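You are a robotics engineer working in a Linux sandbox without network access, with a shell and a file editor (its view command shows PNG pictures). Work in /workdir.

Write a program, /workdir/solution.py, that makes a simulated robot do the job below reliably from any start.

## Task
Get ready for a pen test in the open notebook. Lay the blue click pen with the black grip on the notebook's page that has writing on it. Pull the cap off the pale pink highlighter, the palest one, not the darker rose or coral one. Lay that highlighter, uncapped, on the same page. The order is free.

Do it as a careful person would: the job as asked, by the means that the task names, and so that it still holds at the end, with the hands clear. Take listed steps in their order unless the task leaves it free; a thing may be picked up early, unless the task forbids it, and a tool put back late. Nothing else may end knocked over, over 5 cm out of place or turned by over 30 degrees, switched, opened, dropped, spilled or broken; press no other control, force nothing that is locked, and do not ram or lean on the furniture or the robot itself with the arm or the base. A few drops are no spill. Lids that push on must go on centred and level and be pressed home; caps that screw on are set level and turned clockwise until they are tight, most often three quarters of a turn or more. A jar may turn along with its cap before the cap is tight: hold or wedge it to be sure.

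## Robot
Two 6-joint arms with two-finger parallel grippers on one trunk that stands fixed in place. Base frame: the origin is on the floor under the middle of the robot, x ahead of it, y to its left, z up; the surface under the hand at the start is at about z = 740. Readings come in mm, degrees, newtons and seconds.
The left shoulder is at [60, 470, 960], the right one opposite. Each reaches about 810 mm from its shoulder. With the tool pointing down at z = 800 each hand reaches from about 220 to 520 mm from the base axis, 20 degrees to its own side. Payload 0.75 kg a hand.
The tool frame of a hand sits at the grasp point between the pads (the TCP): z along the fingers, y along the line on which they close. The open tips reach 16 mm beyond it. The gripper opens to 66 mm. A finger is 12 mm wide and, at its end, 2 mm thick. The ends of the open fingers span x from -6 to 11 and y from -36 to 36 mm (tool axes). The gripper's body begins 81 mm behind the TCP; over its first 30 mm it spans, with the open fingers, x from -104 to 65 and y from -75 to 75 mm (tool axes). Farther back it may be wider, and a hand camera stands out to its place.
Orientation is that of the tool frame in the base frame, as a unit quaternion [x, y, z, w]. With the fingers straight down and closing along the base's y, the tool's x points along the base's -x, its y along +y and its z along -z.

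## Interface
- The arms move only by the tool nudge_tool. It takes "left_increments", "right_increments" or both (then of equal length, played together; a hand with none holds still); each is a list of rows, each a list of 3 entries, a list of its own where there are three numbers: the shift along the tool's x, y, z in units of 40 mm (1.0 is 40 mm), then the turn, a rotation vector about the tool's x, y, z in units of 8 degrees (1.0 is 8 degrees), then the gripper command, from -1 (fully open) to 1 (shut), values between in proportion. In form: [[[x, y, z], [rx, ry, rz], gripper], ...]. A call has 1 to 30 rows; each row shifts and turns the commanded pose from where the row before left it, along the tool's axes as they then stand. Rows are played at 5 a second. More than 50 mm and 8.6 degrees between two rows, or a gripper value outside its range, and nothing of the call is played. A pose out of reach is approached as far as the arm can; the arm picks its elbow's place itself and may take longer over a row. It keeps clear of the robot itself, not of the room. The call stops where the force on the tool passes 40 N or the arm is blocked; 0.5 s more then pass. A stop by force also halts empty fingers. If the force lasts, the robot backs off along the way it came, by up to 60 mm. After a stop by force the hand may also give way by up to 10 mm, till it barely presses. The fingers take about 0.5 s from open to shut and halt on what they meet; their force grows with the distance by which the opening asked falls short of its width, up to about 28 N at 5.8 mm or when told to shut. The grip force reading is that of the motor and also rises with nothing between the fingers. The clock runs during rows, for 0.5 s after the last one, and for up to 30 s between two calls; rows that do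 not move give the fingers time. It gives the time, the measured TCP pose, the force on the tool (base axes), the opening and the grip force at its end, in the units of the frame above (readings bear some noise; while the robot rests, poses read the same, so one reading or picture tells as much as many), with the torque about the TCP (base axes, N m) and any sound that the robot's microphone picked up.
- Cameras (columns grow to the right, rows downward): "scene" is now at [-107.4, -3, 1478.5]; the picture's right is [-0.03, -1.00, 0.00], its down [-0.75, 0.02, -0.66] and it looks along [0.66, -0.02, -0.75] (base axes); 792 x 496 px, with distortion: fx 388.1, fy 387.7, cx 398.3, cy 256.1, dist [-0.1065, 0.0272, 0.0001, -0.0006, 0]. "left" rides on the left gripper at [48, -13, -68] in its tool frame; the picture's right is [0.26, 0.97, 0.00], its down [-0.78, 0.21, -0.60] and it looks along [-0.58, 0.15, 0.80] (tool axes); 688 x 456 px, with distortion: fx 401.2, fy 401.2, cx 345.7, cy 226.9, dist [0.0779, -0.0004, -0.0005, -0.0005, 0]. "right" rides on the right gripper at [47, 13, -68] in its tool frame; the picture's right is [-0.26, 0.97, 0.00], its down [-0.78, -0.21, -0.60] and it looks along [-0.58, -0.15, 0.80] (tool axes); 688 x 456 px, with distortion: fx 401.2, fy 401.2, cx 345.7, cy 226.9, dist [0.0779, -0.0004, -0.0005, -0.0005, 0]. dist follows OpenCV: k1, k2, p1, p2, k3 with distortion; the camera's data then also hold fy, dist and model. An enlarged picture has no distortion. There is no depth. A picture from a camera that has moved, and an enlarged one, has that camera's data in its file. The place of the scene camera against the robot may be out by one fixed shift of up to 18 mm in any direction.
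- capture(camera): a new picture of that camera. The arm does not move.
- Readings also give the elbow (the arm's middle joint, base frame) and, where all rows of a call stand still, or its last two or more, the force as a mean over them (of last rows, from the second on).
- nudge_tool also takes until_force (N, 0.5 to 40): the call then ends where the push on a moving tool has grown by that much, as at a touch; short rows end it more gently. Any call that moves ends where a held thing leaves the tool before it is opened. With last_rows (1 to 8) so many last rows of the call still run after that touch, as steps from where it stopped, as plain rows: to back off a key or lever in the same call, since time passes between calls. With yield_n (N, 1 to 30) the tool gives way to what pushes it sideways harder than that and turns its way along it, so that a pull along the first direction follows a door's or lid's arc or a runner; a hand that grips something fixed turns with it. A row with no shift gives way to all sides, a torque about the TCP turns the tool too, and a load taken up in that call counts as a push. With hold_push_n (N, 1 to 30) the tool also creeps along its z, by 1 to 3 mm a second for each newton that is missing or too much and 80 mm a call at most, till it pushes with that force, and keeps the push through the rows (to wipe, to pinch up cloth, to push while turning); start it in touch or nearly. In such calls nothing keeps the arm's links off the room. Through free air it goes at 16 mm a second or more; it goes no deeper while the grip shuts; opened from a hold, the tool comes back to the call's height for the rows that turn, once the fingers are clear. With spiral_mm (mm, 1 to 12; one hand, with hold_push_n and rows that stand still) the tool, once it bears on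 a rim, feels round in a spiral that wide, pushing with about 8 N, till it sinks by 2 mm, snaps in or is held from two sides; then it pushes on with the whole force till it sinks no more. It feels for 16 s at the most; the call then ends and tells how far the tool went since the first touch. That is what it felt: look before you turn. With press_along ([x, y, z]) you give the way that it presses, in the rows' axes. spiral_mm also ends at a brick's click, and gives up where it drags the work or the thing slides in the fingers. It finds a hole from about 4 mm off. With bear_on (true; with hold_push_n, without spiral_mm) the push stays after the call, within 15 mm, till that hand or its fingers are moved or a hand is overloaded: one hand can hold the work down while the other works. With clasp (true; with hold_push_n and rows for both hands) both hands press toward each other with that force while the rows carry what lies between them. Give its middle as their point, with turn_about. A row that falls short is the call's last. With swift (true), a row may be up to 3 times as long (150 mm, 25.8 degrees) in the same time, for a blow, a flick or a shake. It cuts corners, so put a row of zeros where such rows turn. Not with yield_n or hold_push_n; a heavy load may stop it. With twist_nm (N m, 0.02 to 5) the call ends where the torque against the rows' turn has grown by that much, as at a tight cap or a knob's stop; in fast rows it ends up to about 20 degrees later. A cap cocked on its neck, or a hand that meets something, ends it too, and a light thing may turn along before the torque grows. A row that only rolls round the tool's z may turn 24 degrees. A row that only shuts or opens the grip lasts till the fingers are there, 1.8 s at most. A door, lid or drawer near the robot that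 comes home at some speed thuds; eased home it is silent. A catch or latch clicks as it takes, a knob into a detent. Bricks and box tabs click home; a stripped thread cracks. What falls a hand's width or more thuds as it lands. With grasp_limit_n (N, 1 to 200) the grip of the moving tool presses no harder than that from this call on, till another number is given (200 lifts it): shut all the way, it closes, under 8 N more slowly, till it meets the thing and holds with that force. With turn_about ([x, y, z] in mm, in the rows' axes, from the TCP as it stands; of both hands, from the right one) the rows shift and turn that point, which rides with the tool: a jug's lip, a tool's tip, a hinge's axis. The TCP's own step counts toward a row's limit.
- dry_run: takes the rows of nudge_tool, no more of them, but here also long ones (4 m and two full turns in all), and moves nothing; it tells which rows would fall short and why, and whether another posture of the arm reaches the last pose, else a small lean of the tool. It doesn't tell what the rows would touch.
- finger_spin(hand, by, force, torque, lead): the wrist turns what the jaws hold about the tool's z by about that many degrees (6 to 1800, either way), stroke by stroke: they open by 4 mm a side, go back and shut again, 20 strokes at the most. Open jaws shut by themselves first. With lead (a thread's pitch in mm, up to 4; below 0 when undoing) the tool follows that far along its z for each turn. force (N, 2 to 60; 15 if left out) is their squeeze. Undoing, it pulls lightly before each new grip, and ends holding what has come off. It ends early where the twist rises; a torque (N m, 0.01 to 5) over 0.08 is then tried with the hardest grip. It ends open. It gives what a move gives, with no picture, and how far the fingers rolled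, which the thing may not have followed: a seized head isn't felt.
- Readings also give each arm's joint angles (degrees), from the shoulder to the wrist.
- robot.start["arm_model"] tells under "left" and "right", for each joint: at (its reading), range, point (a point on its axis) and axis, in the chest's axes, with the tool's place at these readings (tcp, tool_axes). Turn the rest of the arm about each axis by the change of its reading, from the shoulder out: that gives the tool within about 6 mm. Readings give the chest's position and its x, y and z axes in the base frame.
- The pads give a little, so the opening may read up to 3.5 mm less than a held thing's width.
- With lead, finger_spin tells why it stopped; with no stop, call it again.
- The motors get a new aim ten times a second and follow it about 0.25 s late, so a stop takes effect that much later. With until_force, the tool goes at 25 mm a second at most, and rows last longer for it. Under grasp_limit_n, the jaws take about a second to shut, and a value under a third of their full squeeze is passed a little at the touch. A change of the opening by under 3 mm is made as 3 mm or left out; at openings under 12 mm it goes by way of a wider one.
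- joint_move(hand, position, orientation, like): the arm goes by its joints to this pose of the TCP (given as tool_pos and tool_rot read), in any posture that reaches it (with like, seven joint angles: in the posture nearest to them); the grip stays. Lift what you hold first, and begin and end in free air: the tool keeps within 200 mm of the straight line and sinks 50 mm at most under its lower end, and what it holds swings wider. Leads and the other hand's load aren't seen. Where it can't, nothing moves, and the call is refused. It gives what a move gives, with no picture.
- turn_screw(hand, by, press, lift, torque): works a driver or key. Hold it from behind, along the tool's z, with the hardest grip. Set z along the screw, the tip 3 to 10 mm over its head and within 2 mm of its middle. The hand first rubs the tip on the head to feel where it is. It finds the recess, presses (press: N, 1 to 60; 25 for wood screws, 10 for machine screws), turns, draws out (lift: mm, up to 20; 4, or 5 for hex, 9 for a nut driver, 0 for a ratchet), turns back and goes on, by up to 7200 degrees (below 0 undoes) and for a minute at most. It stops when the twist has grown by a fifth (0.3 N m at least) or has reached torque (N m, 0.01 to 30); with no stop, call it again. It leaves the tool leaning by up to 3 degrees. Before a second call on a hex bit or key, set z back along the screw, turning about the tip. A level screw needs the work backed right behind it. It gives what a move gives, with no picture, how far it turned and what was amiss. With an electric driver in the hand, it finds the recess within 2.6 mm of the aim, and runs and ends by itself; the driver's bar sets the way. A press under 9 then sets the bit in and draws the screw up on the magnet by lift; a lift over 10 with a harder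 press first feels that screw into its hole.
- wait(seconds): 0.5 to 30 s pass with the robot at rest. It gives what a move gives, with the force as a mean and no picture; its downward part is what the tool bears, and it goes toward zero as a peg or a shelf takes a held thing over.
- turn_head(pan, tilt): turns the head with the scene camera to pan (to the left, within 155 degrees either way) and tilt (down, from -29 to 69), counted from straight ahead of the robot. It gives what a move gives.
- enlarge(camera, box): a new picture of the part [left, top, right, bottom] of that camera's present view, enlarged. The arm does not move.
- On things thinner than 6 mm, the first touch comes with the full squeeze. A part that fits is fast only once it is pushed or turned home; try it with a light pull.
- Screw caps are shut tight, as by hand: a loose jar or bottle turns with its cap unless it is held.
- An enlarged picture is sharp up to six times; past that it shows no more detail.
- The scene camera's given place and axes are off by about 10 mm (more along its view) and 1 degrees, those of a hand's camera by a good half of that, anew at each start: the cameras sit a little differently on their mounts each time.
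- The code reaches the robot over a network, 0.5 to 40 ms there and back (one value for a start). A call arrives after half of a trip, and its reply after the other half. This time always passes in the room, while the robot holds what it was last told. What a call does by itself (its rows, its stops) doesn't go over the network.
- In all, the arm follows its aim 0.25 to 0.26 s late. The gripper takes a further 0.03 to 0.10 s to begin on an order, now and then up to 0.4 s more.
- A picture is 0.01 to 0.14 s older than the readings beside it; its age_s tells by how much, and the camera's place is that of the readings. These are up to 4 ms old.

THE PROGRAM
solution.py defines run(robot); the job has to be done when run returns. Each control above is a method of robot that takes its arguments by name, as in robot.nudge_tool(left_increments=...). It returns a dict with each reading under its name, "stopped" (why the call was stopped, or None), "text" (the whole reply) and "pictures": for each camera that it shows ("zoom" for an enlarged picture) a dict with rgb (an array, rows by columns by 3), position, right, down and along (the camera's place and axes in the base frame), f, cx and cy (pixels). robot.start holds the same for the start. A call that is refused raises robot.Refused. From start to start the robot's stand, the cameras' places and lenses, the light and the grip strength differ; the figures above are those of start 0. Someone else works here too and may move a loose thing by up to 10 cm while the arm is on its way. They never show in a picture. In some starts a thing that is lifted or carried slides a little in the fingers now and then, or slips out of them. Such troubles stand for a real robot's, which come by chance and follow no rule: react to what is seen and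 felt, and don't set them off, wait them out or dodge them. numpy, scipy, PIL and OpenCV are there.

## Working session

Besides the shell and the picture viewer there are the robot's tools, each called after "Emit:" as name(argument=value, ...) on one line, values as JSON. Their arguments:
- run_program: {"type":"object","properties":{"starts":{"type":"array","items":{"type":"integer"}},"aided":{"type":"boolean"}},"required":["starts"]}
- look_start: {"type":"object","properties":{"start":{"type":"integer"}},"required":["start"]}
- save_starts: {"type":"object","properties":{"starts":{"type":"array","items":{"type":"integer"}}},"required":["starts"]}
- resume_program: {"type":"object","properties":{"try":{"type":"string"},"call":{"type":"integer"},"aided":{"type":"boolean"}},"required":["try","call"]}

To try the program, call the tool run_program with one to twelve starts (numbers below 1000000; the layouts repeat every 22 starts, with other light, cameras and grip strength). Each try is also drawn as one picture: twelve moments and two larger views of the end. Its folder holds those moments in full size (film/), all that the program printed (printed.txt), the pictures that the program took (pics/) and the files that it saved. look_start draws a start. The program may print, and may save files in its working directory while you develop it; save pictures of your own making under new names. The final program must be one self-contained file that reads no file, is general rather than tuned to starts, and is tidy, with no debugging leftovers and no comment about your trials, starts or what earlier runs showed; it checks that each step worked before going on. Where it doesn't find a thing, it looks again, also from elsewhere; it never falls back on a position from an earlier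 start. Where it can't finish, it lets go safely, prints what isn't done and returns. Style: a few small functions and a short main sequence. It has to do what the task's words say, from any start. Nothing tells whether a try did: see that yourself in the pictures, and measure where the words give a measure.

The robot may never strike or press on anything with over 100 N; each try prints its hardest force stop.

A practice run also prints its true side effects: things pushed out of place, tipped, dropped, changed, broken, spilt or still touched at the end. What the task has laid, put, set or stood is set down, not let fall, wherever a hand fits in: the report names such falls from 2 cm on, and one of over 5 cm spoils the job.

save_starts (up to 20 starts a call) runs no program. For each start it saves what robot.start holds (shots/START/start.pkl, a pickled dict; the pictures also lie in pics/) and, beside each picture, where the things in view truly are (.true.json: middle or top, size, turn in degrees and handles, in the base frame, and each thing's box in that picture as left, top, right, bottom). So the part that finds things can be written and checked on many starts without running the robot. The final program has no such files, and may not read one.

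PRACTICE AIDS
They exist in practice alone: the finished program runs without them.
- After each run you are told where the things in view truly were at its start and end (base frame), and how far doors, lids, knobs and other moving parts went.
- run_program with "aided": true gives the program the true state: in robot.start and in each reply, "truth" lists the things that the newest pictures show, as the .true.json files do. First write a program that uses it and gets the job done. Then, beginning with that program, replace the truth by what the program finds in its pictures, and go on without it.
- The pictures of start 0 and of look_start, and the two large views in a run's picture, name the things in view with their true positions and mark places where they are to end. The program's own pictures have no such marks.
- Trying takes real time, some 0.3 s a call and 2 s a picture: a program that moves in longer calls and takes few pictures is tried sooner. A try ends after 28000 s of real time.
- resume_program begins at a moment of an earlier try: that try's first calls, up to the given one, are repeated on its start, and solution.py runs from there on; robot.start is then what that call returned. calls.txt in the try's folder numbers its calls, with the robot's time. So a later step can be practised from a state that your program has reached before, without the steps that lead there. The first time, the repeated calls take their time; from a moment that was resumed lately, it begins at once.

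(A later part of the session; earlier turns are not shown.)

View /workdir/pics/a.png

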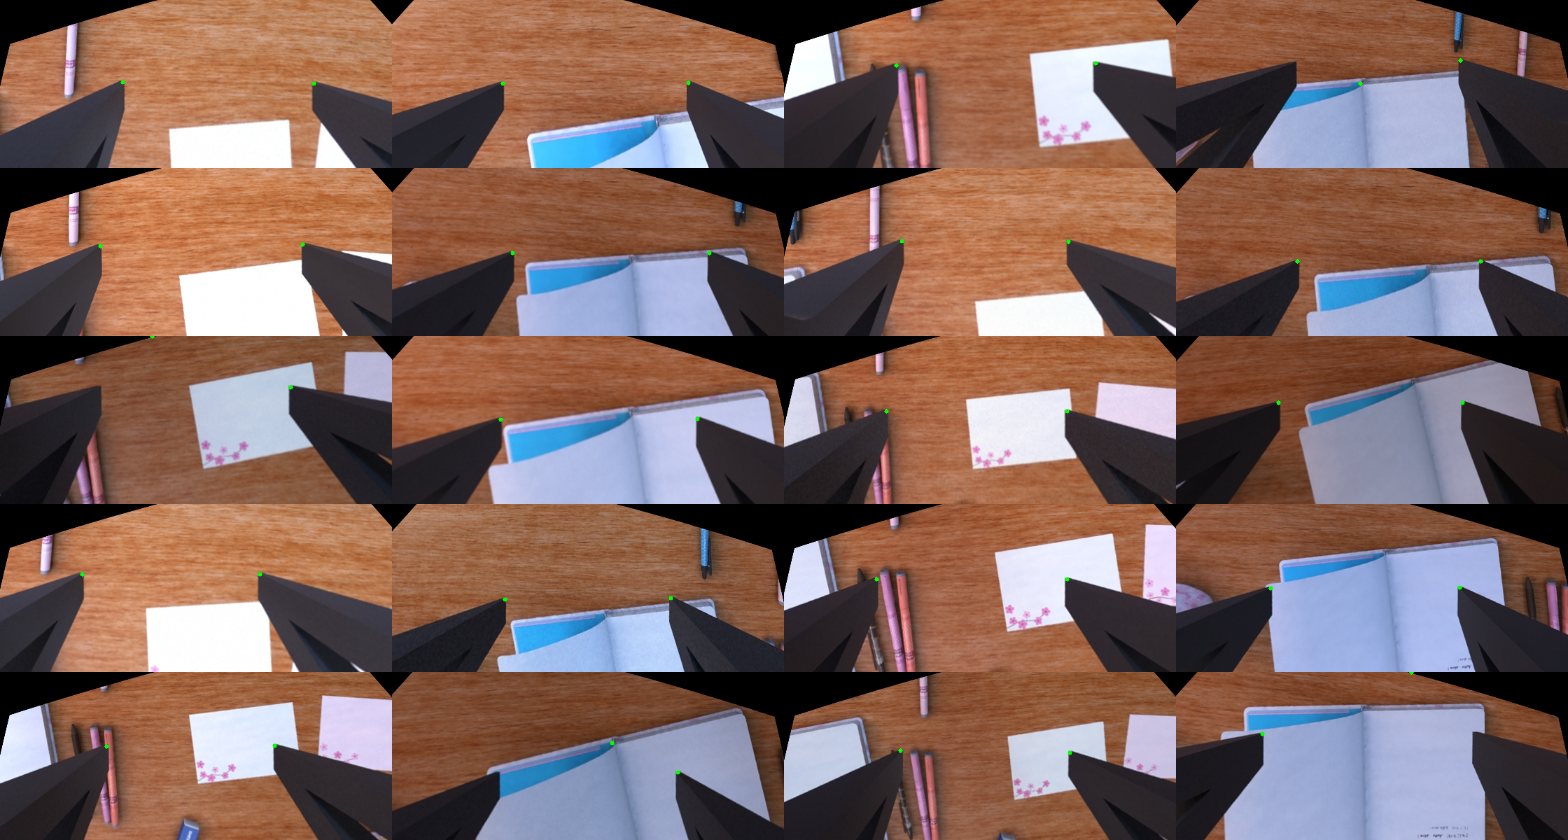

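```bash
cd /workdir; cat > dev/motion.py <<'E'
import cv2
import numpy as np
from scipy.spatial.transform import Rotation

DESK = 740.0
PAGE_HEIGHT = 13.0
RADIUS = 5.0
TIP = np.array([7.0, 0.0, 16.0])
WIDE, NARROW = 66.0, 30.0
LEAN = 35.0
POINTING_DOWN = np.diag([-1.0, 1.0, -1.0])


def heading(yaw):
    return np.array([np.cos(np.radians(yaw)), np.sin(np.radians(yaw))])


def wrap(angle):
    return (angle + 180.0) % 360.0 - 180.0


def tool_frame(pose):
    rot = Rotation.from_euler("ZXY", [pose[3], pose[5], -pose[4]], degrees=True).as_matrix() @ POINTING_DOWN
    return pose[:3] - rot @ TIP, rot


class Arm:
    def __init__(self, robot, name):
        self.robot, self.name = robot, name
        self.side = 1 if name == "left" else -1
        self.reading = robot.start
        self.aim = self.pose()
        self.opening = WIDE
        self.desk = DESK
        self.camera_shift = np.zeros(3)

    def read(self, key):
        return np.array(self.reading[f"{self.name}_{key}"])

    def rotation(self):
        return Rotation.from_quat(self.read("tool_rot")).as_matrix()

    def own_yaw(self, yaw):
        return wrap(yaw + 55.0 * self.side) - 55.0 * self.side

    def pose(self):
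        rot = self.rotation()
        yaw, roll, lean = Rotation.from_matrix(rot @ POINTING_DOWN).as_euler("ZXY", degrees=True)
        return np.r_[self.read("tool_pos") + rot @ TIP, self.own_yaw(yaw), -lean, roll]

    def rows(self, goal, count, opening):
        frames = [tool_frame(pose) for pose in np.linspace(self.aim, goal, count + 1)]
        grips = 1.0 - 2.0 * np.linspace(self.opening, opening, count + 1)[1:] / WIDE
        return [[(r0.T @ (p1 - p0) / 40.0).tolist(),
                 (Rotation.from_matrix(r0.T @ r1).as_rotvec(degrees=True) / 8.0).tolist(), float(grip)]
                for (p0, r0), (p1, r1), grip in zip(frames, frames[1:], grips)]

    def note(self, reading, goal, opening):
        self.reading, self.opening = reading, opening
        self.aim = self.pose() if reading["stopped"] else goal
        print(f"t={reading['time']} {self.name} aim {self.aim[:4]} err {(self.pose()-self.aim)} F {self.read('contact_force')} w {self.read('grip_width')} {reading['stopped'] or ''}")

    def move(self, goal, opening=None, step=30.0, count=1):
        goal = np.array(goal, float)
        opening = self.opening if opening is None else opening
        change = goal - self.aim
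        count = int(min(30, np.ceil(max(count, np.linalg.norm(change[:3]) / step, np.abs(change[3:]).sum() / 7.0))))
        reading = self.robot.nudge_tool(**{f"{self.name}_increments": self.rows(goal, count, opening)})
        self.note(reading, goal, opening)
        return not reading["stopped"]

    def shift(self, x=0.0, y=0.0, z=0.0, **options):
        return self.move(self.aim + [x, y, z, 0, 0, 0], **options)

    def go(self, spot, height, yaw, lean=LEAN, **options):
        return self.move([*spot, self.desk + height, self.own_yaw(yaw), lean, 0.0], **options)

    def centre_on(self, spot):
        for _ in range(3):
            miss = spot - self.pose()[:2]
            if np.linalg.norm(miss) < 1.5:
                break
            self.shift(*miss)

    def touch_down(self, spot, level):
        heights = [self.pose()[2]]
        while heights[-1] > level - 15.0 and len(heights) < 40:
            miss = (spot - self.pose()[:2]) * (0.5 if heights[-1] > level + 6.0 else 0.0)
            if not self.shift(*miss, -2.5):
                break
            heights.append(self.pose()[2])
            if len(heights) > 3 and heights[-4] - heights[-1] < 3.0 and heights[-2] - heights[-1] < 0.8 and heights[-1] - self.aim[2] > 8.0:
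                break
        print('TOUCH', self.name, level, np.array(heights), 'lag', round(heights[-1] - self.aim[2], 1), self.read('contact_force'), spot - self.pose()[:2])
        self.shift(z=heights[-1] + 2.0 - self.aim[2])
        return heights[-1]

    def park(self):
        if self.aim[2] < self.desk + 90:
            self.shift(z=self.desk + 100 - self.aim[2], step=15.0)
        self.go([300.0, 290.0 * self.side], 130.0, 0.0, 0.0, opening=WIDE)


def move_both(arms, shifts, count):
    goals = [arm.aim + [*shift, 0, 0, 0] for arm, shift in zip(arms, shifts)]
    reading = arms[0].robot.nudge_tool(**{f"{arm.name}_increments": arm.rows(goal, count, arm.opening)
                                          for arm, goal in zip(arms, goals)})
    for arm, goal in zip(arms, goals):
        arm.note(reading, goal, arm.opening)
    return not reading["stopped"]
E
cat > dev/aided.py <<'E'
import pickle
np.set_printoptions(precision=1, suppress=True, linewidth=200)
SH=[]; T={}
def rec(tag,r,arm=None):
    T.update({t['name']:t for t in r.get('truth',[])})
    pic=dict(list(r['pictures'].values())[0]); pic['rgb']=cv2.imencode('.png',pic['rgb'])[1]
    SH.append(dict(tag=tag,pic=pic,truth=dict(T),arm=arm and arm.name,reading=arm and {k:v for k,v in arm.reading.items() if k not in('pictures','truth','arm_model')},desk=arm and arm.desk))
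    pickle.dump(SH,open('shots.pkl','wb'))
    print('SNAP',tag,[(T[n]['centre'],T[n]['yaw'],T[n]['tilt']) for n in ('blue wave pen','pale pink highlighter','pale pink highlighter cap') if n in T],T['blossom notebook']['centre'])
def snap(arm,tag): rec(tag,arm.robot.capture(camera=arm.name),arm)
def project(c,P):
    d=(P-c['position'])@np.array([c['right'],c['down'],c['along']]).T
    x,y=d[...,0]/d[...,2],d[...,1]/d[...,2]
    k1,k2,p1,p2,k3=c.get('dist',np.zeros(5)); r=x*x+y*y; s=1+r*(k1+r*(k2+r*k3))
    return np.stack([c['cx']+c['f']*(x*s+2*p1*x*y+p2*(r+2*x*x)),c['cy']+c.get('fy',c['f'])*(y*s+p1*(r+2*y*y)+2*p2*x*y)],-1)
def zoom(robot,sc,tag,lo,hi):
    uv=project(sc,np.array([[x,y,745.] for x in(lo[0],hi[0]) for y in(lo[1],hi[1])]))
    rec(tag,robot.enlarge(camera='scene',box=[int(v) for v in (*uv.min(0),*uv.max(0))]))
def where(name,off):
    t=T[name]; yaw=t['yaw']+90
    return np.array(t['centre'][:2])+off*heading(yaw),yaw
def grasp(arm,name,off,turn,tag):
    for back,h in((65,65),(25,32)):
        spot,yaw=where(name,off); yaw+=turn
        arm.go(spot-back*heading(yaw),h,yaw,opening=WIDE); snap(arm,f'{tag}{h}')
    spot,yaw=where(name,off); yaw+=turn
    arm.go(spot,12,yaw,opening=NARROW,step=10); arm.centre_on(spot)
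    arm.desk=arm.touch_down(spot,arm.desk); snap(arm,tag+'0')
    arm.shift(opening=0,count=4); snap(arm,tag+'shut')
def lay(arm,spot,level,tag,release=True):
    arm.go(spot,level+14,arm.aim[3],step=10); arm.centre_on(spot); snap(arm,tag+'over')
    arm.touch_down(spot,arm.desk+level)
    if release: arm.shift(opening=NARROW,count=6); snap(arm,tag+'open'); arm.park()
def run(robot):
    L,R=Arm(robot,'left'),Arm(robot,'right'); T.update({t['name']:t for t in robot.start['truth']})
    L.park(); R.park(); snap(L,'cal'); snap(R,'cal')
    r=robot.turn_head(pan=0,tilt=52); print(list(r['pictures']))
    r=robot.capture(camera='scene'); rec('scene',r); sc=r['pictures']['scene']
    S=lambda tag: zoom(robot,sc,tag,(180,-260),(730,260))
    S('survey0')
    c=np.array(T['pale pink highlighter']['centre'][:2]); zoom(robot,sc,'hl',c-90,c+90)
    grasp(R,'blue wave pen',0,0,'pen')
    R.shift(z=55,step=10)
    c=np.array(T['blossom notebook']['centre'][:2]); a=T['blossom notebook']['yaw']+90
    spot=c-18*heading(a)+22*heading(a+90)
    R.go(spot,50,a+8); lay(R,spot,13,'pen'); S('survey1')
    grasp(L,'pale pink highlighter cap',0,0,'cap')
    L.shift(z=40,step=10); spot=np.array([c[0]-245,55]); L.go(spot,35,-90); lay(L,spot,0,'hl',False)
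    snap(L,'capdown'); zoom(robot,sc,'work',spot-[90,150],spot+[90,30])
    grasp(R,'pale pink highlighter',42,180,'body')
    move_both([L,R],[(0,0,20),(0,0,20)],3)
    u=heading(R.aim[3]); 
    for i in range(2): move_both([L,R],[(*(u*8),0),(*(-u*27),0)],4)
    zoom(robot,sc,'pulled',spot-[90,200],spot+[90,30])
    lay(L,L.pose()[:2],0,'cap')
    R.shift(z=30,step=10); R.go(R.aim[:2],45,a+4,LEAN+6)
    spot=c-(12+42)*heading(a)-24*heading(a+90)
    R.go(spot,45,a+4,LEAN+6); lay(R,spot,13,'body'); S('survey2')
    robot.wait(seconds=5); c=np.array(T['pale pink highlighter']['centre'][:2]); zoom(robot,sc,'hl2',c-90,c+90)
E
cat dev/motion.py dev/aided.py > solution.py
```

```text
(no output)
```

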